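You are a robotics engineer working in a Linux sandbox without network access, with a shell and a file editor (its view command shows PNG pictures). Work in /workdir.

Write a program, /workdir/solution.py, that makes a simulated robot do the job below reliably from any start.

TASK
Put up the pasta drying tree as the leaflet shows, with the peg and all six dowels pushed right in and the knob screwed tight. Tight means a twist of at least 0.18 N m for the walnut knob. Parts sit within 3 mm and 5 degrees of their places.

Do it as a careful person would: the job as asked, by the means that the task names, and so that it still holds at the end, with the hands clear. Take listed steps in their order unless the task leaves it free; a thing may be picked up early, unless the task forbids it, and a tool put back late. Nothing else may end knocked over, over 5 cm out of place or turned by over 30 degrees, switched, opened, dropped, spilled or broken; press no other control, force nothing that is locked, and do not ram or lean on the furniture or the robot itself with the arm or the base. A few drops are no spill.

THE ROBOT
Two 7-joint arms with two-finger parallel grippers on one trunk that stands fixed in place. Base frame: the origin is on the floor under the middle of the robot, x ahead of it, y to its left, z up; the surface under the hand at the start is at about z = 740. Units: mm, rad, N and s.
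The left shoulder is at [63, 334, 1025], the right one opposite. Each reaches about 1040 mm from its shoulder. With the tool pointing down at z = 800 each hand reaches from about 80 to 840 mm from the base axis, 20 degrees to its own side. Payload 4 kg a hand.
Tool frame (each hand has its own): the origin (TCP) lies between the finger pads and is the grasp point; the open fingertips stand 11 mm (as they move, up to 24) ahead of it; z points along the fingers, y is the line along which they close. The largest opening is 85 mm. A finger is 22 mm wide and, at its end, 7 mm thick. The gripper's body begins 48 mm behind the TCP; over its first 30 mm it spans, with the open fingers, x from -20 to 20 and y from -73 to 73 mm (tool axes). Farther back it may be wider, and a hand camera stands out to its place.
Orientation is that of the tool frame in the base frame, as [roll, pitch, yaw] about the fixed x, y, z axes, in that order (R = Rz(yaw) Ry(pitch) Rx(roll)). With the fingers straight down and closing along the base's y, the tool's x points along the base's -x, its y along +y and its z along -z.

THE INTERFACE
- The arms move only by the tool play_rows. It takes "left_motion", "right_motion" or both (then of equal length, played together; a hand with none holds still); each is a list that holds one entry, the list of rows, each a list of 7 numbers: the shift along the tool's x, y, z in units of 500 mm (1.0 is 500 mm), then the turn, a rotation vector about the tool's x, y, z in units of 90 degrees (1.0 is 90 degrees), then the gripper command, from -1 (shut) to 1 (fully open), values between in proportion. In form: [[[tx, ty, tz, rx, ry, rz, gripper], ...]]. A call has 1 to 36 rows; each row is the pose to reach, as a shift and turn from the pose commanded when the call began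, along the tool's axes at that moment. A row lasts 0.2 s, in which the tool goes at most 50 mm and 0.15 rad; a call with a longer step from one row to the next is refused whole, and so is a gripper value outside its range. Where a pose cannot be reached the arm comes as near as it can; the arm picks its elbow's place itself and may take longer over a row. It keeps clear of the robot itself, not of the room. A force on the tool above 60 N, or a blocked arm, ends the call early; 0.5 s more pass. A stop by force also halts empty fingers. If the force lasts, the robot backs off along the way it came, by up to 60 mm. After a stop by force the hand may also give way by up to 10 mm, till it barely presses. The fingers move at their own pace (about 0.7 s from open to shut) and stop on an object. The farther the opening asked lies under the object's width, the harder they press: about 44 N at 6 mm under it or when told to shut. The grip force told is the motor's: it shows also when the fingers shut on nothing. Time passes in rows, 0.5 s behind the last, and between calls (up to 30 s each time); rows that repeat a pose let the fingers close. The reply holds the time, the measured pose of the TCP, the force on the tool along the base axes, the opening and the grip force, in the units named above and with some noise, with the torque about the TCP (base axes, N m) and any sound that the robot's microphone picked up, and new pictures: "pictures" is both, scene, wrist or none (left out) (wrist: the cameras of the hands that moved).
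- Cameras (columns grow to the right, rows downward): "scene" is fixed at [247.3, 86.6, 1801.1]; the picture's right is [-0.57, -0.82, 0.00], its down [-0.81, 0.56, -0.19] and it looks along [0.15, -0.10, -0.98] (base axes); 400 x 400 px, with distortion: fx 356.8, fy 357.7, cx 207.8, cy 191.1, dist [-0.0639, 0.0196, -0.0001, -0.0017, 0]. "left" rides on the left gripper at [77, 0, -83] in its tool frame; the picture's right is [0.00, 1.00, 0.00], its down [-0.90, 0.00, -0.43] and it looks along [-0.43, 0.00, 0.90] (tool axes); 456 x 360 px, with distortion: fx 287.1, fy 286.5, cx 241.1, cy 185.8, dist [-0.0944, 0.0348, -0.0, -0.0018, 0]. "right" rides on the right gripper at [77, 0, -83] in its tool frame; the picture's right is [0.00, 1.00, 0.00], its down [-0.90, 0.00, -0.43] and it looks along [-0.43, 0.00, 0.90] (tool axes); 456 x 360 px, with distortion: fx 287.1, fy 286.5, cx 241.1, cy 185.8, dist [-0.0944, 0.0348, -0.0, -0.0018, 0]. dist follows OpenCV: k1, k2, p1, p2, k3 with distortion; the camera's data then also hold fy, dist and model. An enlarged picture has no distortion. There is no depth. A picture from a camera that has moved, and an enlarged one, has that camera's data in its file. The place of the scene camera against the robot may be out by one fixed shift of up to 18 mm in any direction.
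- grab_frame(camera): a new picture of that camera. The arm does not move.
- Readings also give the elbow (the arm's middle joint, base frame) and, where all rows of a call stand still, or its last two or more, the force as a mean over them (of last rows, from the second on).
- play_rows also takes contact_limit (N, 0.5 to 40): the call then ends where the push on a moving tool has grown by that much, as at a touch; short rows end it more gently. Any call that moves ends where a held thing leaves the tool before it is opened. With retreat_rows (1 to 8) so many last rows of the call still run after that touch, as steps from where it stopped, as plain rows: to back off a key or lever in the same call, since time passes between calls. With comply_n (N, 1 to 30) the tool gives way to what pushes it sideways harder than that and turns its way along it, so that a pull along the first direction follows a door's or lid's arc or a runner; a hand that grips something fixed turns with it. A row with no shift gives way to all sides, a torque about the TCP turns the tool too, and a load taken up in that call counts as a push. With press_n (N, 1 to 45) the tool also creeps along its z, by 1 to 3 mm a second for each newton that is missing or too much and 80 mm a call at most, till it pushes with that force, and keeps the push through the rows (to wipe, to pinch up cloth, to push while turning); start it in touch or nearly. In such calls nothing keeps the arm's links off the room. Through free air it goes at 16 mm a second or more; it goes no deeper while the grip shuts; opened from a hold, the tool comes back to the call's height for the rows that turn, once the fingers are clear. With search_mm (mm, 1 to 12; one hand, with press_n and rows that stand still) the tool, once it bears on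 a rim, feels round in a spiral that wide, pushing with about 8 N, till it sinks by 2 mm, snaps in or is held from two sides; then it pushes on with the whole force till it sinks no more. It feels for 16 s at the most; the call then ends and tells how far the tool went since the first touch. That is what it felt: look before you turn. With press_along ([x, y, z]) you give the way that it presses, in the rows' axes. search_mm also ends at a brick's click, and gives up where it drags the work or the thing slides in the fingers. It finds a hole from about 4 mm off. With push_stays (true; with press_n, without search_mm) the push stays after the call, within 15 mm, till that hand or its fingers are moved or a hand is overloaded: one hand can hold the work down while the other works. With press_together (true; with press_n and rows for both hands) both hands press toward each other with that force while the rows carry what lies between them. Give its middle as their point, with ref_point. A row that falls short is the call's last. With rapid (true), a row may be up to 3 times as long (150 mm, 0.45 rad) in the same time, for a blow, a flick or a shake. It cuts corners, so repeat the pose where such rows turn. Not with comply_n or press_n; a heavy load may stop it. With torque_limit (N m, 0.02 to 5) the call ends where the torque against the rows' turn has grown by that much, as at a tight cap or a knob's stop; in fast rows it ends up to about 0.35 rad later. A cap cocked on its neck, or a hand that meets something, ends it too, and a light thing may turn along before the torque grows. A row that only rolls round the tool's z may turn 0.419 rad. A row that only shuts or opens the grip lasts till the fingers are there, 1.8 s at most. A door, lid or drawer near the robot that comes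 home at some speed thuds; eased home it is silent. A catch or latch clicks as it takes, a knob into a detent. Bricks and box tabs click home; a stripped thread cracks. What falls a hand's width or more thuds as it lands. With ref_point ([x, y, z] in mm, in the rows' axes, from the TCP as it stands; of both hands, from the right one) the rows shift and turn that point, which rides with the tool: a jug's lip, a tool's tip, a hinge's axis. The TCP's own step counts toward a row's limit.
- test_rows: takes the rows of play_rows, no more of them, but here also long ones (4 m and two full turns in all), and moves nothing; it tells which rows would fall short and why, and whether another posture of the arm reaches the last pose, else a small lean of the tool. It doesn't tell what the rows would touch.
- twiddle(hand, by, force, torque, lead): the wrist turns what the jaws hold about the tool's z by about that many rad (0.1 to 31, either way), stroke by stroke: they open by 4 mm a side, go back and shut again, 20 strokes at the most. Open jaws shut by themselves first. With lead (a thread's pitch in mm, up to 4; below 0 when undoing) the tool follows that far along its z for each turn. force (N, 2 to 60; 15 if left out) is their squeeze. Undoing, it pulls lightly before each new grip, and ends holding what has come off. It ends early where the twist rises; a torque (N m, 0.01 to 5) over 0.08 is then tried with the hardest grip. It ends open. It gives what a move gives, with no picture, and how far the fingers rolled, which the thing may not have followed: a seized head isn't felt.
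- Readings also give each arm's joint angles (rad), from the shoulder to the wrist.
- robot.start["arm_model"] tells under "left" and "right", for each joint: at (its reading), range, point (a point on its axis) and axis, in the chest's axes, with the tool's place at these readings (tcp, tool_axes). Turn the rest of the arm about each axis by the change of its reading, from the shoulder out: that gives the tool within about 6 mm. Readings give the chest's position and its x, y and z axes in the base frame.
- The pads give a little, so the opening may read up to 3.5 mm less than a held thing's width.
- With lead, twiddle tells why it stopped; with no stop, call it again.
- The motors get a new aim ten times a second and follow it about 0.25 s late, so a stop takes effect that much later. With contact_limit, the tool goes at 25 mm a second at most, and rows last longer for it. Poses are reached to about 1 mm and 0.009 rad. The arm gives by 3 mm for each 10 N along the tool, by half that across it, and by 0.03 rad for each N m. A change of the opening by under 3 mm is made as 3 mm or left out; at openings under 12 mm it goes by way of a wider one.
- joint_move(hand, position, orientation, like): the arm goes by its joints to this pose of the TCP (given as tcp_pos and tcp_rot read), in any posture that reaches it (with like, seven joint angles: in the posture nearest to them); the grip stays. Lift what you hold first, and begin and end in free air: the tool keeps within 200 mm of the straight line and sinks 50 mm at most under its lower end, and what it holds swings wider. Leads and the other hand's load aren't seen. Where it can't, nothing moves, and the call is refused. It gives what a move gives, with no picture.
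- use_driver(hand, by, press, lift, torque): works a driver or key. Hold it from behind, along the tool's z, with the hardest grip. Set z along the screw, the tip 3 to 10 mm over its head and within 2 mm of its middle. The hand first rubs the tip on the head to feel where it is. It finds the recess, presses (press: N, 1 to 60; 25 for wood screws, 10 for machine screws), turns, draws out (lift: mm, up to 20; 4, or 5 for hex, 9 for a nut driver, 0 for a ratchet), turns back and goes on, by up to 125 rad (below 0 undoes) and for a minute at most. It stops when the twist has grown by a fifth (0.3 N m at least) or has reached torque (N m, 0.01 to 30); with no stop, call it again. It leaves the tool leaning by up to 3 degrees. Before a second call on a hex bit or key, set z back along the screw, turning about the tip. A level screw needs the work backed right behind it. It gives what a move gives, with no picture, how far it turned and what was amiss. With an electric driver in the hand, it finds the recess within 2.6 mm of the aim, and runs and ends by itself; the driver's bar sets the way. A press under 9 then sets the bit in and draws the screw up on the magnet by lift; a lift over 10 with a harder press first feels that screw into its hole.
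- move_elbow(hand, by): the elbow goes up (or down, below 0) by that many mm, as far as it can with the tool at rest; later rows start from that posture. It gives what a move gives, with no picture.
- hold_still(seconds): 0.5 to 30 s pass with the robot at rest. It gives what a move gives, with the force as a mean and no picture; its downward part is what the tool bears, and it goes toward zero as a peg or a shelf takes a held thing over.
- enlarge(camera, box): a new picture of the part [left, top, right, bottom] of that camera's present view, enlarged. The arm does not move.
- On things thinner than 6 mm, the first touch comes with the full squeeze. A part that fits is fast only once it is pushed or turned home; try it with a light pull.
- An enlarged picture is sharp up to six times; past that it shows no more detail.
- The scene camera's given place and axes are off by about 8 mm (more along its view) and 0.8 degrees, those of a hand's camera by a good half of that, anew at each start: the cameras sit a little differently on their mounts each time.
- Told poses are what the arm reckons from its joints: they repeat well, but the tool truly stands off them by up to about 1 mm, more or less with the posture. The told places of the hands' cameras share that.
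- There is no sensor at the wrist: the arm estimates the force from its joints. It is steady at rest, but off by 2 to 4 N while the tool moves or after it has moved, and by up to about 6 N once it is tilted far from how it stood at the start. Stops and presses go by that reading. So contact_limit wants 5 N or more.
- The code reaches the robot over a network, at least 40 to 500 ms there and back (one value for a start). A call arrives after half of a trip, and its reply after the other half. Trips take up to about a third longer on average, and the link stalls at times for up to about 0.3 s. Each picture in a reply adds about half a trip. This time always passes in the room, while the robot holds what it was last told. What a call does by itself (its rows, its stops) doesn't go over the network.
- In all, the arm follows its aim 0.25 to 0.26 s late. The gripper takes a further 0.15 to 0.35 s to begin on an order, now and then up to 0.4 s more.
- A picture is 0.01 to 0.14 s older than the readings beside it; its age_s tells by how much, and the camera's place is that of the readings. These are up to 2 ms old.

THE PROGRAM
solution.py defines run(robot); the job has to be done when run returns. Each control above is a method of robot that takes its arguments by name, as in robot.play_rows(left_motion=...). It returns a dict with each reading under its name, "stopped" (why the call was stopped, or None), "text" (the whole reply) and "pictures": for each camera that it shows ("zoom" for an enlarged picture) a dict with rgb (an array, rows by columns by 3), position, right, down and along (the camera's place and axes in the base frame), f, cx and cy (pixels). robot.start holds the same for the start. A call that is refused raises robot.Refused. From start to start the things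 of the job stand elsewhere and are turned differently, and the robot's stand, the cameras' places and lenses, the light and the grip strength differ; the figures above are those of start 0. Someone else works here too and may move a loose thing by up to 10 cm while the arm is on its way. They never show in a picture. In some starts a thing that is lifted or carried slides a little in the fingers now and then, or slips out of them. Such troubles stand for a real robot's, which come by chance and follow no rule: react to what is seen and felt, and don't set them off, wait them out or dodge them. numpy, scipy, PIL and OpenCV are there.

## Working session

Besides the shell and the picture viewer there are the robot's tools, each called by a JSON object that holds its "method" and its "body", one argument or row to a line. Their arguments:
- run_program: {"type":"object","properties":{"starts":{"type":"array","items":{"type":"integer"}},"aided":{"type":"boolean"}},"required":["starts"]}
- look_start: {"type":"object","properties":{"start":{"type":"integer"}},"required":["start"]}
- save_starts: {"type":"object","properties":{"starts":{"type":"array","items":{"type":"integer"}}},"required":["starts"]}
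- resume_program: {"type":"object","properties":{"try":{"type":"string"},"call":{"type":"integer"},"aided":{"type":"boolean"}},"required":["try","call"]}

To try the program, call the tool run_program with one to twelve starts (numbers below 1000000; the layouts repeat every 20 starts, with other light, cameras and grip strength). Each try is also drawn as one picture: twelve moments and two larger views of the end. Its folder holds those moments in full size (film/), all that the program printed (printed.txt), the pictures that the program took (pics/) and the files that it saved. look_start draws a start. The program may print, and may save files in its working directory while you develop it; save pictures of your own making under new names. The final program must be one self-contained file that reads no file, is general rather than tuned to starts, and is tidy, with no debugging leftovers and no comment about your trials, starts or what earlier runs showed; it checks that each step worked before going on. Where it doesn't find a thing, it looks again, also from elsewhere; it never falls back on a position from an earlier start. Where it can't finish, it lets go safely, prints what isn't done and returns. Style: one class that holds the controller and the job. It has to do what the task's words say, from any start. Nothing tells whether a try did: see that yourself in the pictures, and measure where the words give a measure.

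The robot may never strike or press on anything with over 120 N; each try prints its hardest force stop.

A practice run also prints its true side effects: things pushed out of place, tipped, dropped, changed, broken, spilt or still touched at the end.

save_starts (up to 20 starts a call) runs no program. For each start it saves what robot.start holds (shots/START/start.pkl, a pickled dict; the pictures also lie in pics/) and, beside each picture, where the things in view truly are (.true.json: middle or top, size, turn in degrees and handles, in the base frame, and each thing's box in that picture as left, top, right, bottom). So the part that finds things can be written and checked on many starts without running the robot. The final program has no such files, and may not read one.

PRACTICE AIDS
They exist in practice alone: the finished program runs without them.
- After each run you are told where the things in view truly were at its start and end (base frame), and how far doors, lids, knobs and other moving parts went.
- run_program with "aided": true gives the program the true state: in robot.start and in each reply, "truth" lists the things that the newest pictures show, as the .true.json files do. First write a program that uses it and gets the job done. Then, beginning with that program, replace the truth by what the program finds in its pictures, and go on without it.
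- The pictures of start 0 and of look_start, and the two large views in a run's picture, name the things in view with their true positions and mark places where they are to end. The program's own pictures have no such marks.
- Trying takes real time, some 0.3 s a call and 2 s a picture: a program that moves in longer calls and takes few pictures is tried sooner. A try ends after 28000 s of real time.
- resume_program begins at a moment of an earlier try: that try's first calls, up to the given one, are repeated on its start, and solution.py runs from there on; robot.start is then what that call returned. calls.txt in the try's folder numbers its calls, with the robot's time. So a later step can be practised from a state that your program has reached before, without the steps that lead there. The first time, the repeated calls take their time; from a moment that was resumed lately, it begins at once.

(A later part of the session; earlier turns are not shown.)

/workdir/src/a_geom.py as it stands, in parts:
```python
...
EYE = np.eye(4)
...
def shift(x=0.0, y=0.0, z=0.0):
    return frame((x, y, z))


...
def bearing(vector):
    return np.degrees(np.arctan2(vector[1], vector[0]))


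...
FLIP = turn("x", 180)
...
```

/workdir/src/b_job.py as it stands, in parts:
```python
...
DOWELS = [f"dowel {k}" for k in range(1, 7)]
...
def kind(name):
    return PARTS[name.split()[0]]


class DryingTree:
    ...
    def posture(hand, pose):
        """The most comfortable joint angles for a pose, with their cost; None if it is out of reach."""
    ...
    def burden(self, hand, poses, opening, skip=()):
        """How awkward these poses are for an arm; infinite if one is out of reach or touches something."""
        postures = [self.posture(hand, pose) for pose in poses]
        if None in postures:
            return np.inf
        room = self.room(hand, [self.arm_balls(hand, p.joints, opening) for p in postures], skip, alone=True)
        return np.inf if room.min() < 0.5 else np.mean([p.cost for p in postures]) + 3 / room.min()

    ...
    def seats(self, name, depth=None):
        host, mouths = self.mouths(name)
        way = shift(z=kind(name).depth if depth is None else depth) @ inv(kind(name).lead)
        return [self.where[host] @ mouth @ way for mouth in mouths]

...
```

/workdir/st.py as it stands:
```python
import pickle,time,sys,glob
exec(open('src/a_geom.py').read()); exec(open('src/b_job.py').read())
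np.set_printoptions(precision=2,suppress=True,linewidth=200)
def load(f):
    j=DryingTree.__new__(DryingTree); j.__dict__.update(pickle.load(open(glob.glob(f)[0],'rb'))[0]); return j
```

```bash
cd /workdir && sed -n 1,330p src/b_job.py
```

```text
# ---------------------------------------------------------------- the job

OTHER = {"left": "right", "right": "left"}
PARK = {"left": shift(290, 420, 1130) @ facing(120), "right": shift(290, -440, 1130) @ facing(-120)}
LOOKOUTS = {hand: [shift(x, y, 1110) @ facing(heading, tilt) for x, y, heading, tilt in places] for hand, places in {
    "left": [(480, 330, 90, -14), (540, 230, 180, -28), (390, 250, 180, -14), (500, 180, 90, -14),
             (520, 420, 90, -14), (480, -20, 90, -14), (470, 330, 0, -12)],
    "right": [(390, -170, 180, -14), (540, -170, 180, -28), (450, -60, 0, -12), (560, -330, -90, -14),
              (400, -360, 180, -14), (500, -20, -90, -14), (450, -320, 0, -12)]}.items()}
RISES = sorted(((a, b) for a in (0, 50, 120, 200, 300) for b in (0, 50, 120, 200, 300)), key=sum)
TRUNK = ball_chain((-30, 0, 600), (-30, 0, 1100), 150)
DOWELS = [f"dowel {k}" for k in range(1, 7)]
ON_TABLE = [3, 3, 0.7, 0.004, 0.004, 0.1]
IN_FINGERS = [2.5, 0.6, 2.5, 0.008, 0.06, 0.008]
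TREE_SPOT, PEG_HEADING, DOWEL_SIDE = np.array([480.0, 0.0]), 115.0, 105.0
GOOD_FIT = 0.4


def kind(name):
    return PARTS[name.split()[0]]


class DryingTree:
    """The controller and the job. A step that goes wrong raises RuntimeError, and is then tried anew."""

    def __init__(self, robot):
        self.robot, self.reading = robot, robot.start
        self.lens, self.mount, self.table_tone = {}, {}, {}
        for hand in SIDE:
            picture = robot.start["pictures"][hand]
            axes = Rotation.from_matrix(np.c_[picture["right"], picture["down"], picture["along"]]).as_matrix()
            self.mount[hand] = inv(self.tool(hand)) @ frame(picture["position"], axes)
            self.lens[hand] = picture["f"], np.array([picture["cx"], picture["cy"]])
        self.asked = {hand: 85.0 for hand in SIDE}
        self.load = {hand: None for hand in SIDE}
        self.where, self.doubts = {}, {}
        self.tree = ["foot"]
        self.backdrop = np.array([[2000.0, 0, 0]])
        self.calibrated = set()

    # ------------------------------------------------------------ readings and plain moves

    def tool(self, hand):
        axes = Rotation.from_euler("xyz", self.reading[f"{hand}_tcp_rot"]).as_matrix()
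        return frame(self.reading[f"{hand}_tcp_pos"], axes)

    def joints(self, hand):
        return np.array(self.reading[f"{hand}_joint angles"])

    def opening(self, hand):
        return self.reading[f"{hand}_opening"]

    def force(self, hand):
        return np.array(self.reading[f"{hand}_wrist_force"])

    def order(self, control, **arguments):
        """Makes a call, keeps track of what the hands carry, and tells why the call stopped early, if it did."""
        self.reading = getattr(self.robot, control)(**arguments)
        for hand, load in self.load.items():
            if load:
                self.where[load.name] = self.tool(hand) @ load.pose
                if self.opening(hand) < 0.5 * load.width:
                    self.load[hand] = None
                    raise RuntimeError(f"the {load.name} has left the fingers")
        return self.reading["stopped"]

    def play(self, hand, rows, **options):
        """Plays rows of shifts (mm) and turns (rad) in the tool's axes."""
        rows = np.c_[np.array(rows) / ([500] * 3 + [np.pi / 2] * 3), [self.asked[hand] / 42.5 - 1] * len(rows)]
        return self.order("play_rows", **{f"{hand}_motion": [rows.tolist()]}, **options)

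    def glide(self, hand, pose, step=25.0, **options):
        """Goes straight to a pose."""
        change = inv(self.tool(hand)) @ pose
        row = np.r_[change[:3, 3], rotvec(change)]
        count = min(35, int(max(norm(row[:3]) / step, norm(row[3:]) / 0.1)) + 1)
        return self.play(hand, np.minimum(np.arange(1, count + 2) / count, 1)[:, None] * row, **options)

    def set_fingers(self, hand, opening):
        self.asked[hand] = min(opening, 85.0)
        self.play(hand, np.zeros((2, 6)))

    # ------------------------------------------------------------ planned moves

    @staticmethod
    def posture(hand, pose):
        """The most comfortable joint angles for a pose, with their cost; None if it is out of reach."""
        found = []
        for swivel in range(-5, 80, 10):
            joints = inverse(hand, pose, swivel)
            if joints is not None and (JOINT_RANGE - abs(joints)).min() > 0.08:
                strain = np.clip(0.5 - (JOINT_RANGE - abs(joints)), 0, None)
                cost = ((swivel - 25) / 60) ** 2 + 8 * strain @ strain + 5 * max(0.7 - abs(joints[3]), 0)
                found.append(Record(joints=joints, cost=cost))
        return min(found, key=lambda p: p.cost, default=None)

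    def arm_balls(self, hand, joints, opening, tool=None):
        reckoned, elbow, wrist = forward(hand, joints)
        tool, balls = reckoned if tool is None else tool, hand_balls(opening)
        balls[:, :3] = moved(tool, balls[:, :3])
        balls = [balls, ball_chain((shoulder(hand) + elbow) / 2, elbow, 58), ball_chain(elbow, wrist, 52)]
        if self.load[hand]:
            skin = moved(tool @ self.load[hand].pose, kind(self.load[hand].name).skin)
            balls.append(np.c_[skin, np.zeros(len(skin))])
        return np.vstack(balls)

    def room(self, hand, bodies, skip=(), alone=False):
        """The clearance of each of these sets of balls from all that is known, up to 60 mm."""
        balls = np.vstack(bodies)
        points, radii = balls[:, :3], balls[:, 3]
        wall = max(590, self.where["rest"][1, 3] + 250 if "rest" in self.where else 0)
        gaps = np.min([points[:, 2] - TABLE, wall - points[:, 1], 1000 - points[:, 0]], 0)
        clouds = [(EYE, cKDTree(self.backdrop))]
        carried = self.load[hand].name if self.load[hand] else None
        clouds += [(pose, kind(name).cloud) for name, pose in self.where.items() if name not in (carried, *skip)]
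        for pose, cloud in clouds:
            gaps = np.minimum(gaps, cloud.query(moved(inv(pose), points), distance_upper_bound=120)[0])
        other = OTHER[hand]
        near = self.arm_balls(other, self.joints(other), self.opening(other), self.tool(other))
        near = TRUNK if alone else np.vstack([TRUNK, near])
        gaps = np.minimum(gaps, (cdist(points, near[:, :3]) - near[:, 3]).min(1)) - radii
        return np.minimum(np.minimum.reduceat(gaps, np.cumsum([0] + [len(b) for b in bodies[:-1]])), 60)

    def burden(self, hand, poses, opening, skip=()):
        """How awkward these poses are for an arm; infinite if one is out of reach or touches something."""
        postures = [self.posture(hand, pose) for pose in poses]
        if None in postures:
            return np.inf
        room = self.room(hand, [self.arm_balls(hand, p.joints, opening) for p in postures], skip, alone=True)
        return np.inf if room.min() < 0.5 else np.mean([p.cost for p in postures]) + 3 / room.min()

    def slack(self, hand, postures):
        """By how much a path through these joint angles keeps its distance; the ends may be closer."""
        bodies, error = [], self.tool(hand)[:3, 3] - forward(hand, postures[0])[0][:3, 3]
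        for a, b in zip(postures[:-1], postures[1:]):
            leg = np.linspace(a, b, int(abs(b - a).max() / 0.07) + 6)
            tools = [frame(e) @ forward(hand, joints)[0] for joints, e in zip(leg, np.linspace(error, 0, len(leg)))]
            track, error = np.array(tools)[:, :3, 3], 0 * error
            if norm(track - np.linspace(track[0], track[-1], len(leg)), axis=1).max() > 180 \
                    or track[:, 2].min() < track[[0, -1], 2].min() - 40:
                return -7 if len(postures) == 2 and track[[0, -1], 2].min() > 1090 and not self.load[hand] else -np.inf
            bodies += [self.arm_balls(hand, joints, self.opening(hand), tool) for joints, tool in zip(leg, tools)]
        room = self.room(hand, bodies)
        track = np.array([body[0, :3] for body in bodies])
        from_ends = [room[k] - 3 + 0.12 * norm(track - track[k], axis=1) for k in (0, -1)]
        return (room - np.min([*from_ends, 0 * room + 22], 0)).min()

    def routes(self, hand, pose):
        """Free ways to a pose, as lists of stops with their joint angles, the plainest first."""
        start, tight = self.tool(hand), []
        routes = [[shift(z=a) @ start] * (a > 0) + [shift(z=b) @ pose] * (b > 0) + [pose] for a, b in RISES]
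        lifted = [route for route in routes if len(route) == 3]
        routes += [[a, between(a, b, 0.5), b, c] for a, b, c in lifted] + [[a, PARK[hand], b, c] for a, b, c in lifted]
        for route in routes:
            postures = [self.posture(hand, stop) for stop in route]
            if None not in postures and all(abs(p.joints[3]) > 0.62 for p in postures[:-1]):
                postures = [p.joints for p in postures]
                slack = self.slack(hand, [self.joints(hand)] + postures)
                if slack >= 0:
                    yield list(zip(route, postures))
                elif slack > -8:
                    tight.append((slack, list(zip(route, postures))))
        yield from (route for _, route in sorted(tight, key=lambda option: -option[0]))

    def jump(self, hand, pose, joints):
        """Moves by the joints; tells whether the arm agreed to."""
        try:
            stopped = self.order("joint_move", hand=hand, position=pose[:3, 3].tolist(), like=joints.tolist(),
                                 orientation=Rotation.from_matrix(pose[:3, :3]).as_euler("xyz").tolist())
        except self.robot.Refused:
            return False
        if stopped:
            raise RuntimeError(f"the {hand} hand was stopped on its way: {stopped}")
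        return True

    def travel(self, hand, pose):
        """Goes to a pose by the joints, over whatever is in the way."""
        for _ in range(4):
            start = self.tool(hand)
            if max(gap(start, pose)) < 2:
                return
            for route in islice(self.routes(hand, pose), 12):
                if all(self.jump(hand, *stop) for stop in route):
                    return
                if max(gap(start, self.tool(hand))) > 2:
                    break
            else:
                break
        raise RuntimeError(f"the {hand} hand finds no free way")

    def park(self, hand):
        self.travel(hand, PARK[hand])

    # ------------------------------------------------------------ seeing

    def look(self, hand, points=None):
        """A picture of a hand's camera, enlarged on these points."""
        self.order("hold_still", seconds=0.5)
        tool, size = self.tool(hand), np.array([WIDTH, HEIGHT])
        view = Record(hand=hand, tool=tool, camera=tool @ self.mount[hand], f=self.lens[hand][0],
                      centre=self.lens[hand][1], fingers=placed(fingers(self.opening(hand)), tool))
        box = np.r_[0, 0, size]
        if points is not None:
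            uv = np.clip(pixels(view, points), 0, size)
            span = np.clip(((np.ptp(uv, axis=0) + 24) / size).max(), 0.2, 1) * size
            corner = np.clip((uv.min(0) + uv.max(0) - span) / 2, 0, size - span)
            box = np.r_[corner, corner + span]
        picture = self.robot.enlarge(camera=hand, box=box.round().astype(int).tolist())["pictures"]["zoom"]
        rgb = np.zeros((HEIGHT, WIDTH, 3), np.float32)
        rgb[:picture["rgb"].shape[0], :picture["rgb"].shape[1]] = picture["rgb"][:HEIGHT, :WIDTH]
        view.f, view.centre = picture["f"], np.array([picture["cx"], picture["cy"]])
        view.smooth, view.tones = cv2.GaussianBlur(rgb, (0, 0), 0.7), tones(rgb)
        view.blind = grown(silhouette(view, view.fingers), 11)
        if hand not in self.table_tone:
            ground = on_level(view, np.dstack(np.meshgrid(range(WIDTH), range(HEIGHT))), TABLE)
            self.table_tone[hand] = np.median(view.tones[~view.blind & (abs(ground[..., 0] - 500) < 140)], 0)
        view.tones -= self.table_tone[hand]
        return view

    def body(self, name):
        return placed(kind(name).shape, self.where[name])

    def surroundings(self, name, view):
        """What may hide a part in a view."""
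        other = OTHER[view.hand]
        near = [n for n, pose in self.where.items()
                if n not in (name, "rest") and (n in self.tree or any(x and x.name == n for x in self.load.values()))]
        return [self.body(n) for n in near] + [placed(fingers(self.opening(other)), self.tool(other))]

    def refit(self, name, view, spread, pivot, starts=None):
        """Measures a part anew, near where it is thought to be; tells whether it was there."""
        found = max((fit(kind(name).shape, [view], start, spread, pivot, self.surroundings(name, view))
                     for start in starts or [self.where[name]]), key=lambda result: result.support)
        if found.score > GOOD_FIT:
            self.where[name] = found.pose
        return found.score > GOOD_FIT

    def middle(self, name):
        return moved(self.where[name], kind(name).middle)

    def sightings(self, view, name):
        """The patches of a picture that look like a loose part, each with its likely poses."""
        part, found = kind(name), []
        ground = material(view, "table") | material(view, "marble") | view.blind
        ground |= material(view, "wood") & name.startswith("dowel")
        for strictness in (0, 1, -1):
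            for blob in blobs(view, material(view, part.colour, strictness), TABLE + 16):
                if (blob.whole and part.length[0] < blob.length < part.length[1]
                        and part.width[0] < blob.width < part.width[1]
                        and ground[grown(blob.patch, 15) & ~grown(blob.patch, 9)].mean() > 0.6
                        and cdist([blob.middle], self.backdrop).min() > 25
                        and all(norm(blob.middle - other.middle) > 12 for other in found)):
                    blob.guesses = guesses(view, blob, part)
                    if blob.guesses[0].overlap > 0.5:
                        found.append(blob)
        return found

    def note_backdrop(self, view):
        """Takes pale things at the back, such as the leaflet, for walls that lean away from their near edges."""
        for blob in blobs(view, material(view, "marble"), TABLE):
            if blob.length > 200 or not blob.whole and blob.edge[:, 0].max() > 820:
                edge = blob.edge[(blob.edge[:, 0] > 600) & (blob.edge[:, 0] < 1000)]
                strips = edge[:, 1] // 12
                near = [edge[strips == strip][edge[strips == strip, 0].argmin()] for strip in set(strips)]
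                wall = [(x + 0.45 * h, y, TABLE + h) for x, y in near for h in range(0, 290, 12)]
                self.backdrop = np.vstack([self.backdrop, *wall])

    def note_parts(self, view, names):
        """Notes roughly where these loose parts lie; tells which of them were seen."""
        seen = set()
        for group in {name.split()[0] for name in names}:
            wanted = [name for name in names if name.startswith(group)]
            others = [self.middle(n) for n in self.where if n.startswith(group) and n not in wanted]
            found = [b for b in self.sightings(view, group) if all(norm((b.middle - m)[:2]) > 15 for m in others)]
            found.sort(key=lambda blob: -blob.guesses[0].overlap)
            for name, blob in zip(wanted, found):
                self.where[name] = blob.guesses[0].pose
                self.doubts[name] = [guess.pose for guess in blob.guesses[1:3]]
                seen.add(name)
        return seen

    def survey(self):
        for hand in SIDE:
            self.glide(hand, shift(z=1120 - self.tool(hand)[2, 3]) @ self.tool(hand))
        for hand, names in (("left", ["rest"]), ("right", ["foot", "post", "peg", "head", "knob"])):
            for count, lookout in enumerate(LOOKOUTS[hand]):
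                if count < 2 or any(name not in self.where for name in names):
                    self.travel(hand, lookout)
                    view = self.look(hand)
                    self.note_backdrop(view)
                    self.note_parts(view, [name for name in names + DOWELS if name not in self.where])
            if hand == "left":
                self.park(hand)

    def search(self, hand, name):
        """Looks from one place after another for a part."""
        last = self.where.pop(name, LOOKOUTS[hand][0])[:2, 3]
        names = [name] + [other for other in DOWELS if name in DOWELS and other not in (name, *self.tree)]
        for lookout in sorted(LOOKOUTS[hand], key=lambda pose: norm(pose[:2, 3] - last)):
            self.travel(hand, lookout)
            view = self.look(hand)
            self.note_parts(view, ["rest"])
            if self.note_parts(view, names):
                return
        raise RuntimeError(f"the {name} is not to be seen")

    def viewpoint(self, hand, target, heading, tilt, distance):
        """The tool's pose that puts a point in the middle of the picture."""
        camera = facing(heading, tilt) @ self.mount[hand]
        return frame(target - distance * camera[:3, 2] - camera[:3, 3], facing(heading, tilt))

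    def measure(self, hand, name):
        """Measures a loose part that is in view, roughly where it is thought to be."""
        part, middle = kind(name), self.middle(name)
        view = self.look(hand, np.vstack([extent(self.body(name)) + d for d in ([12, 12, 0], [-12, -12, 0])]))
        starts = [self.where[name], *self.doubts.pop(name, [])]
        for blob in self.sightings(view, name):
            if norm((blob.middle - middle)[:2]) < 18:
                starts += [guess.pose for guess in blob.guesses[:3]]
        if name == "post":
            starts = [start @ roll for start in starts for roll in SIXTHS[:3]]
        if name == "head":
            starts += [starts[0] @ turn("z", angle) for angle in (15, 30, 45)]
        return self.refit(name, view, ON_TABLE, frame(middle), starts) and self.coloured(name, view)

    def coloured(self, name, view):
        """Whether the picture has the part's colour where the part is thought to be."""
        drawn = (silhouette(view, self.body(name)) > 0) & ~view.blind
        return drawn.any() and material(view, kind(name).colour, -1)[drawn].mean() > 0.4
```

```bash
cd /workdir && sed -n 331,640p src/b_job.py; cat src/debug.py; cat e2.py e3.py
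```

```text
    def measure_foot(self, view, spread):
        """Measures the bare foot in a view, with any heading; tells whether it was there."""
        pose = self.where["foot"]
        pose = fit(FOOT[:1], [view], pose, [spread, spread, spread, 0.008, 0.008, 0.001], pose).pose
        starts = [pose @ turn("z", angle) for angle in (0, 15, -15, 30)]
        found = max((fit(FOOT[:4], [view], start, [1.5, 1.5, 2, 0.01, 0.01, 0.12], start @ shift(z=26))
                     for start in starts), key=lambda result: result.support)
        self.where["foot"] = found.pose
        return found.score > 0.6

    def calibrate(self, hand):
        """Looks at the foot from several sides. That gives the camera's true place on the hand, and the
        foot's pose with the way of its cross hole."""
        if "foot" not in self.where:
            self.search(hand, "foot")
        sights = []
        for heading, tilts in ((10, (15, 0)), (-70, (15, 0)), (-160, (-40, -25)), (-240, (5, -15, -30))):
            poses = [self.viewpoint(hand, self.middle("foot"), -heading * SIDE[hand], t, 240) for t in tilts]
            poses = [pose for pose in poses if self.burden(hand, [shift(z=-15) @ pose], 85) < np.inf]
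            if poses:
                self.travel(hand, poses[0])
                view = self.look(hand, extent(self.body("foot")))
                if not self.measure_foot(view, 9):
                    del self.where["foot"]
                    raise RuntimeError("the foot is not where it was seen")
                sights.append((view, self.where["foot"]))

        def misfit(x):
            socket = shift(x[6], x[7], TABLE + 40) @ turn("z", x[8])
            errors = [inv(socket) @ view.camera @ twist(x[:6]) @ inv(view.camera) @ pose @ shift(z=40)
                      for view, pose in sights]
            return np.concatenate([x[:3] / 25, x[3:6] * 40] + [np.r_[e[:3, 3], 100 * rotvec(e)] for e in errors])

        last = sights[-1][1]
        sights = [(view, pose @ min(SIXTHS, key=lambda s: gap(pose @ s, last)[1])) for view, pose in sights]
        solved = least_squares(misfit, np.r_[np.zeros(6), last[:2, 3], bearing(last[:3, 0])])
        if len(sights) < 3 or abs(solved.fun[6:]).max() > 1.3:
            raise RuntimeError("the views of the foot disagree")
        hole = max(SIXTHS[:3], key=lambda s: sum(
            fit(FOOT, [view], pose @ s, [0.2, 0.2, 0.2, 0.002, 0.002, 0.005], pose).support for view, pose in sights))
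        self.mount[hand] = self.mount[hand] @ twist(solved.x[:6])
        self.where["foot"] = shift(*solved.x[6:8], TABLE) @ turn("z", solved.x[8]) @ hole

    # ------------------------------------------------------------ handling

    def pick(self, hand, name, ends):
        """Takes a loose part with a grip that also suits one of its end poses."""
        part = kind(name)
        for _ in range(5):
            if name not in self.where:
                self.search(hand, name)
            hold = self.choose_grip(hand, name, ends)
            self.set_fingers(hand, hold.opening)
            self.travel(hand, shift(z=60) @ self.where[name] @ hold.pose)
            if not self.measure(hand, name):
                self.search(hand, name)
                continue
            hold = self.choose_grip(hand, name, ends, near=self.tool(hand))
            goal = self.where[name] @ hold.pose
            if gap(self.tool(hand), goal)[1] > 25:
                continue
            self.asked[hand] = hold.opening
            self.glide(hand, shift(z=45) @ goal)
            self.glide(hand, goal, step=5, contact_limit=8)
            if gap(self.tool(hand), goal)[0] < 4:
                view = self.look(hand, extent(self.body(name)))
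                if self.refit(name, view, [1, 1, 0.7, 0.004, 0.004, 0.015], frame(self.middle(name))) \
                        and self.coloured(name, view):
                    before = self.where[name]
                    if gap(self.tool(hand), before @ hold.pose)[0] > 0.8:
                        self.glide(hand, before @ hold.pose)
                    self.set_fingers(hand, 0)
                    if -4.5 < self.opening(hand) - hold.width < 2:
                        self.load[hand] = Record(name=name, pose=inv(self.tool(hand)) @ before, width=hold.width)
                        self.glide(hand, shift(z=30) @ self.tool(hand))
                        return
                    self.set_fingers(hand, hold.width + 14)
            self.glide(hand, shift(z=60) @ self.tool(hand))
        raise RuntimeError(f"the {name} could not be taken")

    def choose_grip(self, hand, name, ends, near=None):
        options = []
        for twin in [EYE, FLIP] if name in DOWELS else [EYE]:
            pose = self.where[name] @ twin
            for hold in kind(name).grips:
                tool = pose @ hold.pose
                if abs(tool[2, 1]) < 0.15 and tool[2, 2] < -0.5:
                    cost = min(self.burden(hand, [end @ hold.pose], hold.width, [name, *self.tree]) for end in ends)
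                    cost += 0 if near is None else gap(tool, near)[1] / 30
                    for play in (20, 11):
                        options.append((cost + self.burden(hand, [tool, shift(z=60) @ tool], hold.width + play, [name])
                                        + 6 / play, pose, Record(**vars(hold), opening=hold.width + play)))
        cost, pose, hold = min(options, key=lambda option: option[0], default=(np.inf, None, None))
        if cost == np.inf:
            raise RuntimeError(f"there is no way to grip the {name}")
        self.where[name] = pose
        return hold

    def regard(self, hand, view):
        """Measures how the held part sits in the fingers."""
        load = self.load[hand]
        pivot = view.tool @ shift(z=fingertip(load.width) - 10)
        if not (self.refit(load.name, view, IN_FINGERS, pivot)
                or self.refit(load.name, view, 4 * np.array(IN_FINGERS), pivot)):
            raise RuntimeError(f"the {load.name} is not to be seen in the fingers")
        load.pose = inv(view.tool) @ self.where[load.name]

    def let_go(self, hand):
        """Opens the fingers and draws them back."""
        width, self.load[hand] = self.opening(hand), None
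        self.set_fingers(hand, width + 16)
        self.glide(hand, self.tool(hand) @ shift(z=-45))

    def put_down(self, hand, pose):
        goal = pose @ inv(self.load[hand].pose)
        if gap(self.tool(hand), shift(z=25) @ goal)[0] > 8 or self.posture(hand, goal) is None:
            self.travel(hand, shift(z=25) @ goal)
        self.glide(hand, shift(z=12) @ goal)
        self.glide(hand, shift(z=-0.5) @ goal, step=3)
        self.let_go(hand)

    def mouths(self, name):
        """The frames of the holes that a part may go into, on its host; z is the way in."""
        if name == "post":
            return "foot", [half @ shift(z=66) @ FLIP for half in HALVES]
        if name == "peg":
            return "foot", [half @ shift(-15.5, 0, 47) @ ACROSS for half in HALVES]
        if name == "head":
            return "post", [sixth @ shift(z=215.5) @ FLIP for sixth in SIXTHS]
        if name == "knob":
            return "head", [sixth @ shift(z=38) @ FLIP for sixth in SIXTHS]
        faces = [sixth @ shift(-29, 0, 13) @ ACROSS for sixth in SIXTHS]
        return "head", [min(faces, key=lambda f: abs(wrapped(bearing(-(self.where["head"] @ f)[:3, 2]) - DOWEL_SIDE)))]

    def seats(self, name, depth=None):
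        host, mouths = self.mouths(name)
        way = shift(z=kind(name).depth if depth is None else depth) @ inv(kind(name).lead)
        return [self.where[host] @ mouth @ way for mouth in mouths]

    def line_up(self, hand, name, standoff, aside=0.0):
        """Holds the part in line with its hole, by what one picture shows of both. Gives the hole's frame."""
        part, load, (host, mouths) = kind(name), self.load[hand], self.mouths(name)

        def goal(mouth, distance):
            return self.where[host] @ mouth @ shift(z=-distance) @ inv(load.pose @ part.lead)

        mouth = min(mouths, key=lambda m: self.burden(hand, [goal(m, standoff), goal(m, -part.depth)], load.width,
                                                      self.tree))
        self.travel(hand, goal(mouth, standoff + 15) @ shift(x=-aside))
        for _ in range(4):
            self.glide(hand, goal(mouth, standoff) @ shift(x=-aside))
            hole = self.where[host] @ mouth
            span = [(x, y, z) for x in (-24, 24) for y in (-24, 24) for z in (-standoff - 40, 30)]
            view = self.look(hand, moved(hole, span))
            self.regard(hand, view)
            if not self.refit(host, view, [1.5, 1.5, 1, 0.006, 0.006, 0.03], frame(hole[:3, 3])):
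                raise RuntimeError(f"the {host} is not where it was")
            distance, angle = gap(self.tool(hand), goal(mouth, standoff) @ shift(x=-aside))
            if distance < 3 and angle < 2:
                self.glide(hand, goal(mouth, standoff))
                return self.where[host] @ mouth
        raise RuntimeError(f"the {name} does not come in line")

    def depth(self, name, hole):
        return (inv(hole) @ self.where[name] @ kind(name).lead)[2, 3]

    def advance(self, hand, hole, distance, **options):
        return self.glide(hand, frame(distance * hole[:3, 2]) @ self.tool(hand), **options)

    def press(self, hand, hole, force, rows=10, **options):
        way = self.tool(hand)[:3, :3].T @ hole[:3, 2]
        return self.play(hand, np.zeros((rows, 6)), press_n=force, press_along=way.tolist(), **options)

    def push_in(self, hand, name, hole):
        part = kind(name)
        tight = name == "peg" or name in DOWELS
        seat = hole @ shift(z=part.depth + 2) @ inv(self.load[hand].pose @ part.lead)
        self.glide(hand, seat, step=3, contact_limit=20 if tight else 10)
        for force in (8, 12, 16, 20, 24, 28, 32, 38, 45) if tight else (10,):
            self.press(hand, hole, force, 4)
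            print("   depth", round(self.depth(name, hole), 2), "push", round(-self.force(hand) @ hole[:3, 2], 1))
            if self.depth(name, hole) > part.depth + 4:
                break
        self.regard(hand, self.look(hand, moved(hole, [(x, y, z) for x in (-24, 24) for y in (-24, 24) for z in (-50, 30)])))
        print("   depth seen", round(self.depth(name, hole), 2))
        self.press(hand, hole, 1, 8)

    def joined(self, hand, name):
        self.let_go(hand)
        self.tree.append(name)

    # ------------------------------------------------------------ the steps

    def set_foot(self):
        """Sets the foot where both hands can work on it, with its cross hole towards the right hand."""
        here = self.where["foot"]
        spots = TREE_SPOT + np.mgrid[-60:180:15, -120:121:15].reshape(2, -1).T
        spots = np.vstack([here[:2, 3], spots])
        others = np.vstack([moved(pose, kind(n).skin) for n, pose in self.where.items() if n != "foot"])
        clear = cdist(spots, others[:, :2]).min(1) - 80
        behind = cdist(np.c_[spots, 0 * clear + TABLE + 229], self.backdrop).min(1)
        cost = (np.clip(norm(spots - TREE_SPOT, axis=1) - 50, 0, None) + 0.2 * norm(spots - here[:2, 3], axis=1)
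                + 3 * np.clip(45 - clear, 0, None) + 3 * np.clip(210 - behind, 0, None) + 1e3 * (clear < 15))
        cost[0] -= 15
        ends = [shift(*spots[cost.argmin()], TABLE) @ turn("z", PEG_HEADING) @ half for half in HALVES]
        if any(gap(here, end)[0] < 20 and gap(here, end)[1] < 15 for end in ends):
            return
        self.pick("right", "foot", ends)
        tool = inv(self.load["right"].pose)
        self.put_down("right", min(ends, key=lambda end: self.burden("right", [end @ tool], 31)
                                   + gap(end, self.where["foot"])[1] / 200))

    def fit_post(self):
        self.pick("right", "post", self.seats("post"))
        self.push_in("right", "post", self.line_up("right", "post", 10))
        self.joined("right", "post")

    def steady(self, hand, poses, width):
        """Holds the tree with one of these tool poses."""
        pose = min(poses, key=lambda p: self.burden(hand, [p, p @ shift(z=-50)], width + 18, self.tree))
        self.set_fingers(hand, width + 24)
        self.travel(hand, pose @ shift(z=-60))
        self.glide(hand, pose, step=5, contact_limit=8)
        self.set_fingers(hand, 0)

    def fit_peg(self):
        side = bearing(self.where["foot"][:3, 0])
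        side += 180 * (abs(wrapped(side - PEG_HEADING)) > 90)
        self.steady("left", [grip(shift(*self.where["foot"][:2, 3], TABLE + 105), side + a, -70, 22, 13).pose
                             for a in (-30, 30)], 22)
        self.pick("right", "peg", self.seats("peg"))
        self.push_in("right", "peg", self.line_up("right", "peg", 8))
        self.joined("right", "peg")
        self.let_go("left")
        self.park("left")

    def fit_head(self):
        self.pick("right", "head", self.seats("head"))
        self.push_in("right", "head", self.line_up("right", "head", 20, 38))
        self.joined("right", "head")

    def fit_knob(self):
        self.pick("right", "knob", self.seats("knob"))
        hole = self.line_up("right", "knob", 10, 20)
        self.advance("right", hole, 22, step=2, contact_limit=6)
        print("   depth", round(self.depth("knob", hole), 2), self.joints("right"))

    def move_tree(self, change):
        for name in self.tree:
            self.where[name] = change @ self.where[name]

    def refit_tree(self, name, view, spread):
        """Measures one part of the tree anew; the others go with it."""
        before = self.where[name]
        if not self.refit(name, view, spread, frame(self.middle(name))):
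            raise RuntimeError(f"the {name} is not where it was")
        self.where[name], change = before, self.where[name] @ inv(before)
        self.move_tree(change)

    def present_face(self, face):
        """Holds the head by two corners with the right hand, and turns the tree till this face looks to the left."""
        hold = grip(SIXTHS[face] @ shift(z=9), 180, 0, 67, 0).pose
        self.set_fingers("right", 85)
        self.travel("right", shift(z=45) @ self.where["head"] @ hold)
        self.refit_tree("head", self.look("right", extent(self.body("head"))), [3, 3, 0.7, 0.004, 0.004, 0.06])
        self.glide("right", shift(z=35) @ self.where["head"] @ hold)
        self.glide("right", self.where["head"] @ hold, step=5, contact_limit=8)
        self.set_fingers("right", 0)
        before = self.tool("right")
        angle = wrapped(DOWEL_SIDE - bearing(-(self.where["head"] @ SIXTHS[face])[:3, 0]))
        axis = frame(self.middle("head"))
        self.glide("right", axis @ turn("z", angle) @ inv(axis) @ before)
        self.move_tree(self.tool("right") @ inv(before))
        self.refit_tree("head", self.look("right", extent(self.body("head"))), [1, 1, 0.7, 0.004, 0.004, 0.06])

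    def fit_dowel(self, name, face):
        self.present_face(face)
        self.pick("left", name, self.seats(name))
        self.push_in("left", name, self.line_up("left", name, 8))
        self.joined("left", name)

    def work(self):
        if not self.calibrated:
            self.survey()
            self.calibrate("right")
            self.set_foot()
            self.park("right")
            self.calibrate("left")
            self.park("left")
            self.calibrated = {"left", "right"}
        for name in ("post", "peg", "head", "knob"):
            if name not in self.tree:
                getattr(self, "fit_" + name)()


def run(robot):
    DryingTree(robot).work()
# ---- development only
import pickle, traceback, time as _time
np.set_printoptions(precision=2, suppress=True, linewidth=200)
_D = Record(calls=0, depth=0, looks=0, views=[])
def _short(x):
    if isinstance(x, np.ndarray) and x.shape == (4, 4): return str(x[:3, 3].round(1))
    if isinstance(x, (list, np.ndarray, Record)): return '..'
    return str(x)
def _wrap(name):
    f = getattr(DryingTree, name)
    def g(self, *a, **k):
        print('  ' * _D.depth + '> %s(%s) #%d' % (name, ', '.join(map(_short, a)), _D.calls)); _D.depth += 1
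        try: return f(self, *a, **k)
        except RuntimeError as e:
            print('  ' * _D.depth + '!! ' + str(e)); raise
        finally: _D.depth -= 1
    setattr(DryingTree, name, g)
for _n in 'survey calibrate set_foot pick put_down search line_up push_in steady let_go travel recover relay'.split() + [n for n in dir(DryingTree) if n.startswith(('fit_', 'turn_', 'check_', 'screw'))]:
    if hasattr(DryingTree, _n): _wrap(_n)
_order = DryingTree.order
def _o(self, control, **a):
    h = a.get('hand') or ('left' if 'left_motion' in a else 'right' if 'right_motion' in a else None)
    _D.calls += 1
    try: return _order(self, control, **a)
    except self.robot.Refused as e:
        _D.calls -= 1; print('!! refused', e); raise
    finally:
        r = self.reading
        if h and (control != 'joint_move' or r['stopped'] or abs(self.joints(h) - a['like']).max() > 0.2):
            opt = {k: np.round(v, 2).tolist() for k, v in a.items() if not k.endswith('motion') and k not in ('press_along', 'position', 'orientation', 'hand')}
            if 'like' in a: opt['got'] = self.joints(h).round(2).tolist()
            extra = [x.replace('the force on the tool changed by as much as was asked; the commanded pose now lies on the row\'s line, as far along as the tool got', 'TOUCH') for x in r['text'].split('\n') if x and not x.startswith(('left', 'right', 'chest', 't:'))]
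            print('  ' * _D.depth + '#%d %s %s %s F%s T%s op %.1f/%.0f' % (_D.calls, h[0], control[:4], r[h + '_tcp_pos'], r[h + '_wrist_force'], r[h + '_wrist_torque'], r[h + '_opening'], r[h + '_gripper_force']), opt or '', *extra)
DryingTree.order = _o
_look = DryingTree.look
def _l(self, hand, points=None):
    v = _look(self, hand, points); _D.calls += 1; v.n = _D.calls; v.canvas = cv2.resize(v.smooth[..., ::-1].clip(0, 255).astype(np.uint8), None, fx=2, fy=2, interpolation=cv2.INTER_CUBIC)
    return v
DryingTree.look = _l
def _draw(self, name, v, ok, others=()):
    for u in seen_edges(v, self.body(name), others)[1]:
        cv2.circle(v.canvas, tuple(((u * 2 + .5) * 16).astype(int)), 18, (0, 255, 0) if ok else (0, 0, 255), -1, cv2.LINE_AA, 4)
    cv2.imwrite('o%03d.jpg' % v.n, v.canvas)
_fit = fit
def fit(*a, **k):
    r = _fit(*a, **k); _D.scores.append((r.support, r.score)); return r
_D.scores = []
_refit = DryingTree.refit
def _r(self, name, view, *a, **k):
    _D.scores = []; old = self.where[name]; ok = _refit(self, name, view, *a, **k); new = self.where[name]
    ref = kind(name).lead if name not in self.tree else frame(kind(name).middle)
    d = (new @ ref)[:3, 3] - (old @ ref)[:3, 3]
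    print('  ' * _D.depth + 'fit #%d %s %s score %.2f at %s moved %s rot %s' % (view.n, name, ok, max(_D.scores)[1], self.middle(name).round(1), d.round(1), np.degrees(rotvec(new @ inv(old))).round(1)))
    _draw(self, name, view, ok, self.surroundings(name, view)); return ok
DryingTree.refit = _r
_mf = DryingTree.measure_foot
def _m(self, view, *a):
    _D.scores = []; ok = _mf(self, view, *a); print('  ' * _D.depth + 'foot #%d' % view.n, ok, round(max(_D.scores[1:])[1], 2), self.where['foot'][:3, 3], round(bearing(self.where['foot'][:3, 0]), 1)); _draw(self, 'foot', view, ok); return ok
DryingTree.measure_foot = _m
_np = DryingTree.note_parts
def _p(self, view, names):
    s = _np(self, view, names); print('  ' * _D.depth + 'seen #%d' % view.n, {n: self.middle(n).round().tolist() for n in sorted(s)}); return s
DryingTree.note_parts = _p
_cal = DryingTree.calibrate
def _c(self, hand):
    old = self.mount[hand]; _cal(self, hand); e = inv(old) @ self.mount[hand]
    print('  mount', e[:3, 3], np.degrees(rotvec(e)), 'foot', self.where['foot'][:3, 3], round(bearing(self.where['foot'][:3, 0]), 1))
DryingTree.calibrate = _c
def _save(self, tag):
    pickle.dump(({k: v for k, v in self.__dict__.items() if k not in ('robot', 'surveys')}, _D.calls), open('state_%03d_%s.pkl' % (_D.calls, tag), 'wb'))
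def _stepwrap(name):
    f = getattr(DryingTree, name)
    def g(self, *a, **k):
        _save(self, name); return f(self, *a, **k)
    setattr(DryingTree, name, g)
for _n in dir(DryingTree):
    if _n.startswith(('fit_', 'set_foot')): _stepwrap(_n)
def run(robot):
    import sys, io, contextlib
    if 'STATE' in globals():
        job = DryingTree.__new__(DryingTree); d, _D.calls = pickle.loads(STATE); job.__dict__.update(d); job.robot = robot
        job.calibrated = getattr(job, 'calibrated', {'left', 'right'})
    else: job = DryingTree(robot)
    with open('log.txt', 'w') as f, contextlib.redirect_stdout(f):
        try: experiment(job) if 'experiment' in globals() else job.work()
        except Exception as e: print('Error', repr(e), [(x.name, x.lineno) for x in traceback.extract_tb(e.__traceback__) if x.name != 'g'][-5:])
        _save(job, 'end')
    L = open('log.txt').read().split('\n')
    print('calls', _D.calls, 't', job.reading['t'], 'tree', job.tree); print('\n'.join(list(dict.fromkeys(x.strip() for x in L if '!!' in x or 'Error' in x))[:8]))
def experiment(job):
    V=[]
    def say(t): print('   ',t,[x for x in job.reading['text'].split('\n') if not x.startswith(('left','right','chest','t:'))], job.joints('right')[6])
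    for k in range(2):
        n=8
        job.play('right',[[0,0,0,0,0,0.2*(i+1)] for i in range(n)]+[[0,0,0,0,0,0.2*n]],press_n=6,torque_limit=0.15); say('turn')
    for k in range(4):
        job.order('twiddle',hand='right',by=12.5,force=15,torque=0.25,lead=1.0); say('tw')
        if 'twist' in job.reading['text'] and 'rose' in job.reading['text']: break
    job.load['right']=None; job.asked['right']=60; job.set_fingers('right',60)
    job.glide('right',shift(z=50)@job.tool('right')); job.park('right')
    c=job.middle('head')
    job.set_fingers('left',85)
    face=job.where['head']@job.mouths('dowel 1')[1][0]
    side=bearing(-face[:3,2])
    for tilt,d,pt,size in ((-115,190,c+[0,0,25],22),(-115,150,face[:3,3],10),(-100,150,face[:3,3],10),(-70,150,c+[0,0,15],35)):
        try: job.travel('left',job.viewpoint('left',pt,side,tilt,d))
        except RuntimeError: continue
        v=job.look('left',pt+size*np.array([[1,1,1],[-1,-1,-1],[1,-1,1],[-1,1,-1]])); V.append(v)
    pickle.dump((V,job.where),open('views.pkl','wb'))
    job.park('left')
def experiment(job):
    job.doubts={}
    job.tree.append('knob'); job.where['knob']=job.where['head']@shift(z=26)
    job.where['peg']=job.where['foot']@job.mouths('peg')[1][0]
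    job.where['post']=job.where['foot']@shift(z=26)
    for d in DOWELS: job.where.pop(d,None)
    job.search('left','dowel 1')
    face=min(range(6),key=lambda k:abs(wrapped(DOWEL_SIDE-bearing(-(job.where['head']@SIXTHS[k])[:3,0]))))
    job.fit_dowel('dowel 1',face)
    job.travel('left',shift(-30,100,100)@job.tool('left'))
    job.let_go('right')
    job.fit_dowel('dowel 2',(face+1)%6)
```

```bash
cd /workdir && cat runs/012_start7/log.txt; ls runs/012_start7; cat layouts.txt | head -50
```

```text
> search(left, dowel 1) #191
  > travel(left, [ 480.  330. 1110.]) #191
  seen #194 {'rest': [553.0, 340.0, 750.0]}
  seen #194 {'dowel 1': [525.0, 297.0, 745.0], 'dowel 2': [504.0, 269.0, 745.0], 'dowel 3': [543.0, 325.0, 761.0], 'dowel 4': [604.0, 407.0, 761.0], 'dowel 5': [564.0, 352.0, 761.0], 'dowel 6': [581.0, 381.0, 761.0]}
> fit_dowel(dowel 1, 5) #194
  #195 r play [290.1, -439.8, 1130.0] F[1.5, -1.1, 0.9] T[0.24, -0.01, 0.21] op 84.8/0 
  > travel(right, [ 507.    48.7 1028. ]) #195
  fit #198 head True score 0.82 at [508.2  49.8 969.2] moved [ 1.1  1.2 -0.2] rot [0.1 0.1 0.2]
  #199 r play [507.6, 49.6, 1017.6] F[1.4, -0.1, 1.7] T[0.06, -0.05, 0.15] op 84.8/0 
  #200 r play [508.7, 49.5, 982.6] F[1.6, -0.8, 1.5] T[0.24, 0.06, -0.01] op 84.8/0 {'contact_limit': 8}
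  #201 r play [508.4, 49.6, 983.5] F[0.8, -0.6, 1.8] T[0.17, -0.02, -0.03] op 66.8/38 
  #202 r play [508.7, 49.2, 983.5] F[1.6, -0.9, 1.0] T[0.02, -0.07, 0.48] op 66.8/38 
  fit #204 head True score 0.81 at [508.5  49.7 969.4] moved [-0.1  0.3  0.2] rot [-0.1 -0.  -0. ]
  > pick(left, dowel 1, ..) #204
    !! there is no way to grip the dowel 1
  !! there is no way to grip the dowel 1
Error RuntimeError('there is no way to grip the dowel 1') [('run', 1198), ('experiment', 1213), ('fit_dowel', 1092), ('pick', 866), ('choose_grip', 909)]
calls.txt
film
film.png
log.txt
o198.jpg
o204.jpg
pics
printed.txt
solution.py
state_194_fit_dowel.pkl
state_204_end.pkl
== 0 L [519.9, 351.0, 1033.7] R [525.5, -138.5, 1021.7] chest [0.0, 0.1, 1024.9] cam [ 247.3   86.6 1801.1]
    beech dowel [351.0, 300.0, 761.0] [150.0, 10.0, 10.0] 5.0 6 [755.0, 766.0]
    beech post [633.0, -284.0, 751.0] [25.0, 22.0, 228.0] 9.0 90 [740.0, 762.0]
    dowel rest [358.0, 215.0, 750.0] [210.0, 120.0, 21.0] -85.0 0 [740.0, 761.0]
    leaflet [856.0, -99.0, 873.0] [420.0, 193.0, 265.0] -109.0 0 [740.0, 1005.0]
    marble foot [521.0, -22.0, 773.0] [160.0, 160.0, 66.0] -9.0 0 [740.0, 806.0]
    walnut head [390.0, -310.0, 753.0] [67.0, 58.0, 26.0] 130.0 0 [740.0, 766.0]
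    walnut knob [381.0, -102.0, 754.0] [30.0, 30.0, 29.0] -141.0 0 [740.0, 769.0]
    walnut peg [473.0, -151.0, 748.0] [16.0, 62.0, 16.0] -90.0 0 [740.0, 756.0]
== 1 L [470.7, 448.9, 1070.0] R [530.3, -119.1, 1021.5] chest [-0.1, 0.0, 1024.9] cam [ 218.2 -881.2 1696.8]
    beech dowel [483.0, 272.0, 761.0] [150.0, 10.0, 10.0] -38.0 6 [755.0, 766.0]
    beech post [615.0, -192.0, 751.0] [25.0, 22.0, 228.0] 8.0 90 [740.0, 762.0]
    dowel rest [535.0, 338.0, 750.0] [210.0, 120.0, 21.0] -128.0 0 [740.0, 761.0]
    leaflet [841.0, 27.0, 873.0] [420.0, 193.0, 265.0] -74.0 0 [740.0, 1005.0]
    marble foot [450.0, 19.0, 773.0] [160.0, 160.0, 66.0] -92.0 0 [740.0, 806.0]
    walnut head [340.0, -276.0, 753.0] [67.0, 58.0, 26.0] 167.0 0 [740.0, 766.0]
    walnut knob [470.0, -128.0, 754.0] [30.0, 30.0, 29.0] -101.0 0 [740.0, 769.0]
    walnut peg [291.0, -19.0, 748.0] [16.0, 62.0, 16.0] 21.0 0 [740.0, 756.0]
== 2 L [493.5, 227.2, 1017.9] R [429.1, -164.7, 1075.7] chest [0.1, -0.1, 1024.9] cam [  44.2 -681.5 1369.1]
    beech dowel [494.0, 129.0, 761.0] [150.0, 10.0, 10.0] -26.0 6 [755.0, 766.0]
    beech post [417.0, -358.0, 751.0] [25.0, 22.0, 228.0] 22.0 90 [740.0, 762.0]
    dowel rest [530.0, 205.0, 750.0] [210.0, 120.0, 21.0] -116.0 0 [740.0, 761.0]
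    marble foot [380.0, -53.0, 773.0] [160.0, 160.0, 66.0] -166.0 0 [740.0, 806.0]
    walnut head [614.0, -59.0, 753.0] [67.0, 58.0, 26.0] -110.0 0 [740.0, 766.0]
    walnut knob [547.0, -317.0, 754.0] [30.0, 30.0, 29.0] 54.0 0 [740.0, 769.0]
    walnut peg [447.0, -201.0, 748.0] [16.0, 62.0, 16.0] 34.0 0 [740.0, 756.0]
== 3 L [414.4, 199.0, 1076.1] R [452.1, -81.4, 1055.5] chest [0.2, -0.1, 1024.9] cam [ 490.5  747.4 1386.4]
    beech dowel [502.0, 346.0, 761.0] [150.0, 10.0, 10.0] 7.0 6 [755.0, 766.0]
    beech post [698.0, -193.0, 751.0] [25.0, 22.0, 228.0] -1.0 90 [740.0, 762.0]
    dowel rest [512.0, 262.0, 750.0] [210.0, 120.0, 21.0] -83.0 0 [740.0, 761.0]
    marble foot [429.0, 50.0, 773.0] [160.0, 160.0, 66.0] 89.0 0 [740.0, 806.0]
    walnut head [577.0, -56.0, 753.0] [67.0, 58.0, 26.0] 122.0 0 [740.0, 766.0]
    walnut knob [496.0, -163.0, 754.0] [30.0, 30.0, 29.0] -93.0 0 [740.0, 769.0]
    walnut peg [420.0, -281.0, 748.0] [16.0, 62.0, 16.0] 51.0 0 [740.0, 756.0]
== 4 L [498.5, 421.6, 1082.8] R [375.9, -18.1, 1055.1] chest [0.0, -0.1, 1024.8] cam [  49.9  686.5 1408.7]
    beech dowel [486.0, 436.0, 761.0] [150.0, 10.0, 10.0] 18.0 6 [755.0, 766.0]
    beech post [524.0, -268.0, 751.0] [25.0, 22.0, 228.0] -12.0 90 [740.0, 762.0]
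    dowel rest [513.0, 355.0, 750.0] [210.0, 120.0, 21.0] -72.0 0 [740.0, 761.0]
    marble foot [549.0, 26.0, 773.0] [160.0, 160.0, 66.0] 160.0 0 [740.0, 806.0]
    walnut head [331.0, 50.0, 753.0] [67.0, 58.0, 26.0] -43.0 0 [740.0, 766.0]
    walnut knob [651.0, -123.0, 754.0] [30.0, 30.0, 29.0] 111.0 0 [740.0, 769.0]
    walnut peg [337.0, -82.0, 748.0] [16.0, 62.0, 16.0] 43.0 0 [740.0, 756.0]
== 5 L [483.0, 248.9, 1067.2] R [491.4, -231.0, 1055.4] chest [0.1, 0.2, 1024.8] cam [ 254.2 -696.5 1459.8]
    beech dowel [366.0, 166.0, 761.0] [150.0, 10.0, 10.0] -13.0 6 [755.0, 766.0]
    beech post [507.0, -325.0, 751.0] [25.0, 22.0, 228.0] 3.0 90 [740.0, 762.0]
    dowel rest [386.0, 248.0, 750.0] [210.0, 120.0, 21.0] -103.0 0 [740.0, 761.0]
    leaflet [847.0, -114.0, 873.0] [420.0, 193.0, 265.0] -81.0 0 [740.0, 1005.0]
    marble foot [517.0, -3.0, 773.0] [160.0, 160.0, 66.0] 126.0 0 [740.0, 806.0]
    walnut head [343.0, 76.0, 753.0] [67.0, 58.0, 26.0] -75.0 0 [740.0, 766.0]
    walnut knob [666.0, -338.0, 754.0] [30.0, 30.0, 29.0] -67.0 0 [740.0, 769.0]
```

```bash
cd /workdir && ls runs/012_start7/pics | tail; python3 mont.py 2 1 runs/012_start7/pics/*194*.png runs/012_start7/o204.jpg 2>&1 | tail -2; cat mont.py; cat > /tmp/a.py <<'E'
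from st import *
j=load('runs/012_start7/state_204_end*')
for n,p in j.where.items(): print(n,p[:3,3],round(bearing(p[:3,0]),1),round(bearing(p[:3,2]),1))
name='dowel 3'
hold=kind(name).grips[0]
for e in j.seats(name):
    t=e@hold.pose; print(t); print(j.posture('left',t)); print(j.burden('left',[t],10,[name,*j.tree]))
for name in DOWELS:
  for tw in (EYE,FLIP):
    t=j.where[name]@tw@hold.pose; print(name,t[:3,3],t[:3,2],t[:3,1],j.burden('left',[t,shift(z=60)@t],21,[name]))
E
python3 - <<'E'
exec(open('/tmp/a.py').read())
E
```

```text
236_zoom.json
236_zoom.png
241_zoom.json
241_zoom.png
247_zoom.json
247_zoom.png
cv2.error: OpenCV(4.12.0) /io/opencv/modules/imgproc/src/resize.cpp:4208: error: (-215:Assertion failed) !ssize.empty() in function 'resize'

import cv2,glob,sys,numpy as np,os
def mont(files,out='view/a.png',cols=4,scale=1.0):
    ims=[]
    for f in files:
        i=cv2.imread(f) if isinstance(f,str) else f
        i=cv2.resize(i,(int(456*scale),int(360*scale)),interpolation=cv2.INTER_CUBIC if scale>1 else cv2.INTER_AREA)
        if isinstance(f,str): cv2.putText(i,os.path.basename(f)[:-4],(3,14),0,0.5,(0,255,255),1)
        ims.append(i)
    while len(ims)%cols: ims.append(np.zeros_like(ims[0]))
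    cv2.imwrite(out,np.vstack([np.hstack(ims[r:r+cols]) for r in range(0,len(ims),cols)]))
if __name__=='__main__':
    mont(sys.argv[3:],cols=int(sys.argv[1]),scale=float(sys.argv[2]))
knob [508.45  49.75 982.36] -14.2 126.2
head [508.5   49.68 956.36] -14.2 126.2
peg [512.69  30.66 787.5 ] -23.1 105.4
foot [508.72  45.54 740.47] 105.4 156.9
post [508.64  45.58 766.47] 105.4 156.9
rest [552.79 339.6  740.  ] 144.0 0.0
dowel 1 [524.94 297.47 745.  ] -36.5 -36.5
dowel 2 [504.39 269.12 745.  ] -36.4 -36.4
dowel 3 [542.97 325.26 761.  ] -36.4 -36.4
dowel 4 [604.04 407.4  761.  ] -36.5 -36.5
dowel 5 [564.38 351.77 761.  ] -36.5 -36.5
dowel 6 [581.25 381.34 761.  ] -36.4 -36.4
[[  0.19  -0.96   0.19 477.74]
 [ -0.68  -0.27  -0.68 158.26]
 [  0.71  -0.    -0.7  980.77]
 [  0.     0.     0.     1.  ]]
namespace(joints=array([-0.79,  0.48, -0.95,  2.03, -0.62,  0.63,  1.72]), cost=np.float64(0.0))
0.052220755348653426
dowel 1 [503.41 313.38 756.77] [ 0.57 -0.42 -0.71] [-0.59 -0.8  -0.  ] inf
dowel 1 [546.48 281.56 756.77] [-0.57  0.42 -0.71] [0.59 0.8  0.  ] inf
dowel 2 [482.83 285.   756.77] [ 0.57 -0.42 -0.71] [-0.59 -0.81 -0.  ] inf
dowel 2 [525.94 253.24 756.77] [-0.57  0.42 -0.71] [0.59 0.81 0.  ] inf
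dowel 3 [521.43 341.16 772.77] [ 0.57 -0.42 -0.71] [-0.59 -0.8  -0.  ] inf
dowel 3 [564.52 309.37 772.77] [-0.57  0.42 -0.71] [0.59 0.8  0.  ] 2.572524537193863
dowel 4 [582.53 423.34 772.77] [ 0.57 -0.42 -0.71] [-0.6 -0.8 -0. ] inf
dowel 4 [625.56 391.47 772.77] [-0.57  0.42 -0.71] [0.6 0.8 0. ] inf
dowel 5 [542.84 367.68 772.77] [ 0.57 -0.42 -0.71] [-0.59 -0.8  -0.  ] inf
dowel 5 [585.91 335.86 772.77] [-0.57  0.42 -0.71] [0.59 0.8  0.  ] inf
dowel 6 [559.71 397.23 772.77] [ 0.57 -0.42 -0.71] [-0.59 -0.8  -0.  ] inf
dowel 6 [602.8  365.45 772.77] [-0.57  0.42 -0.71] [0.59 0.8  0.  ] inf
```

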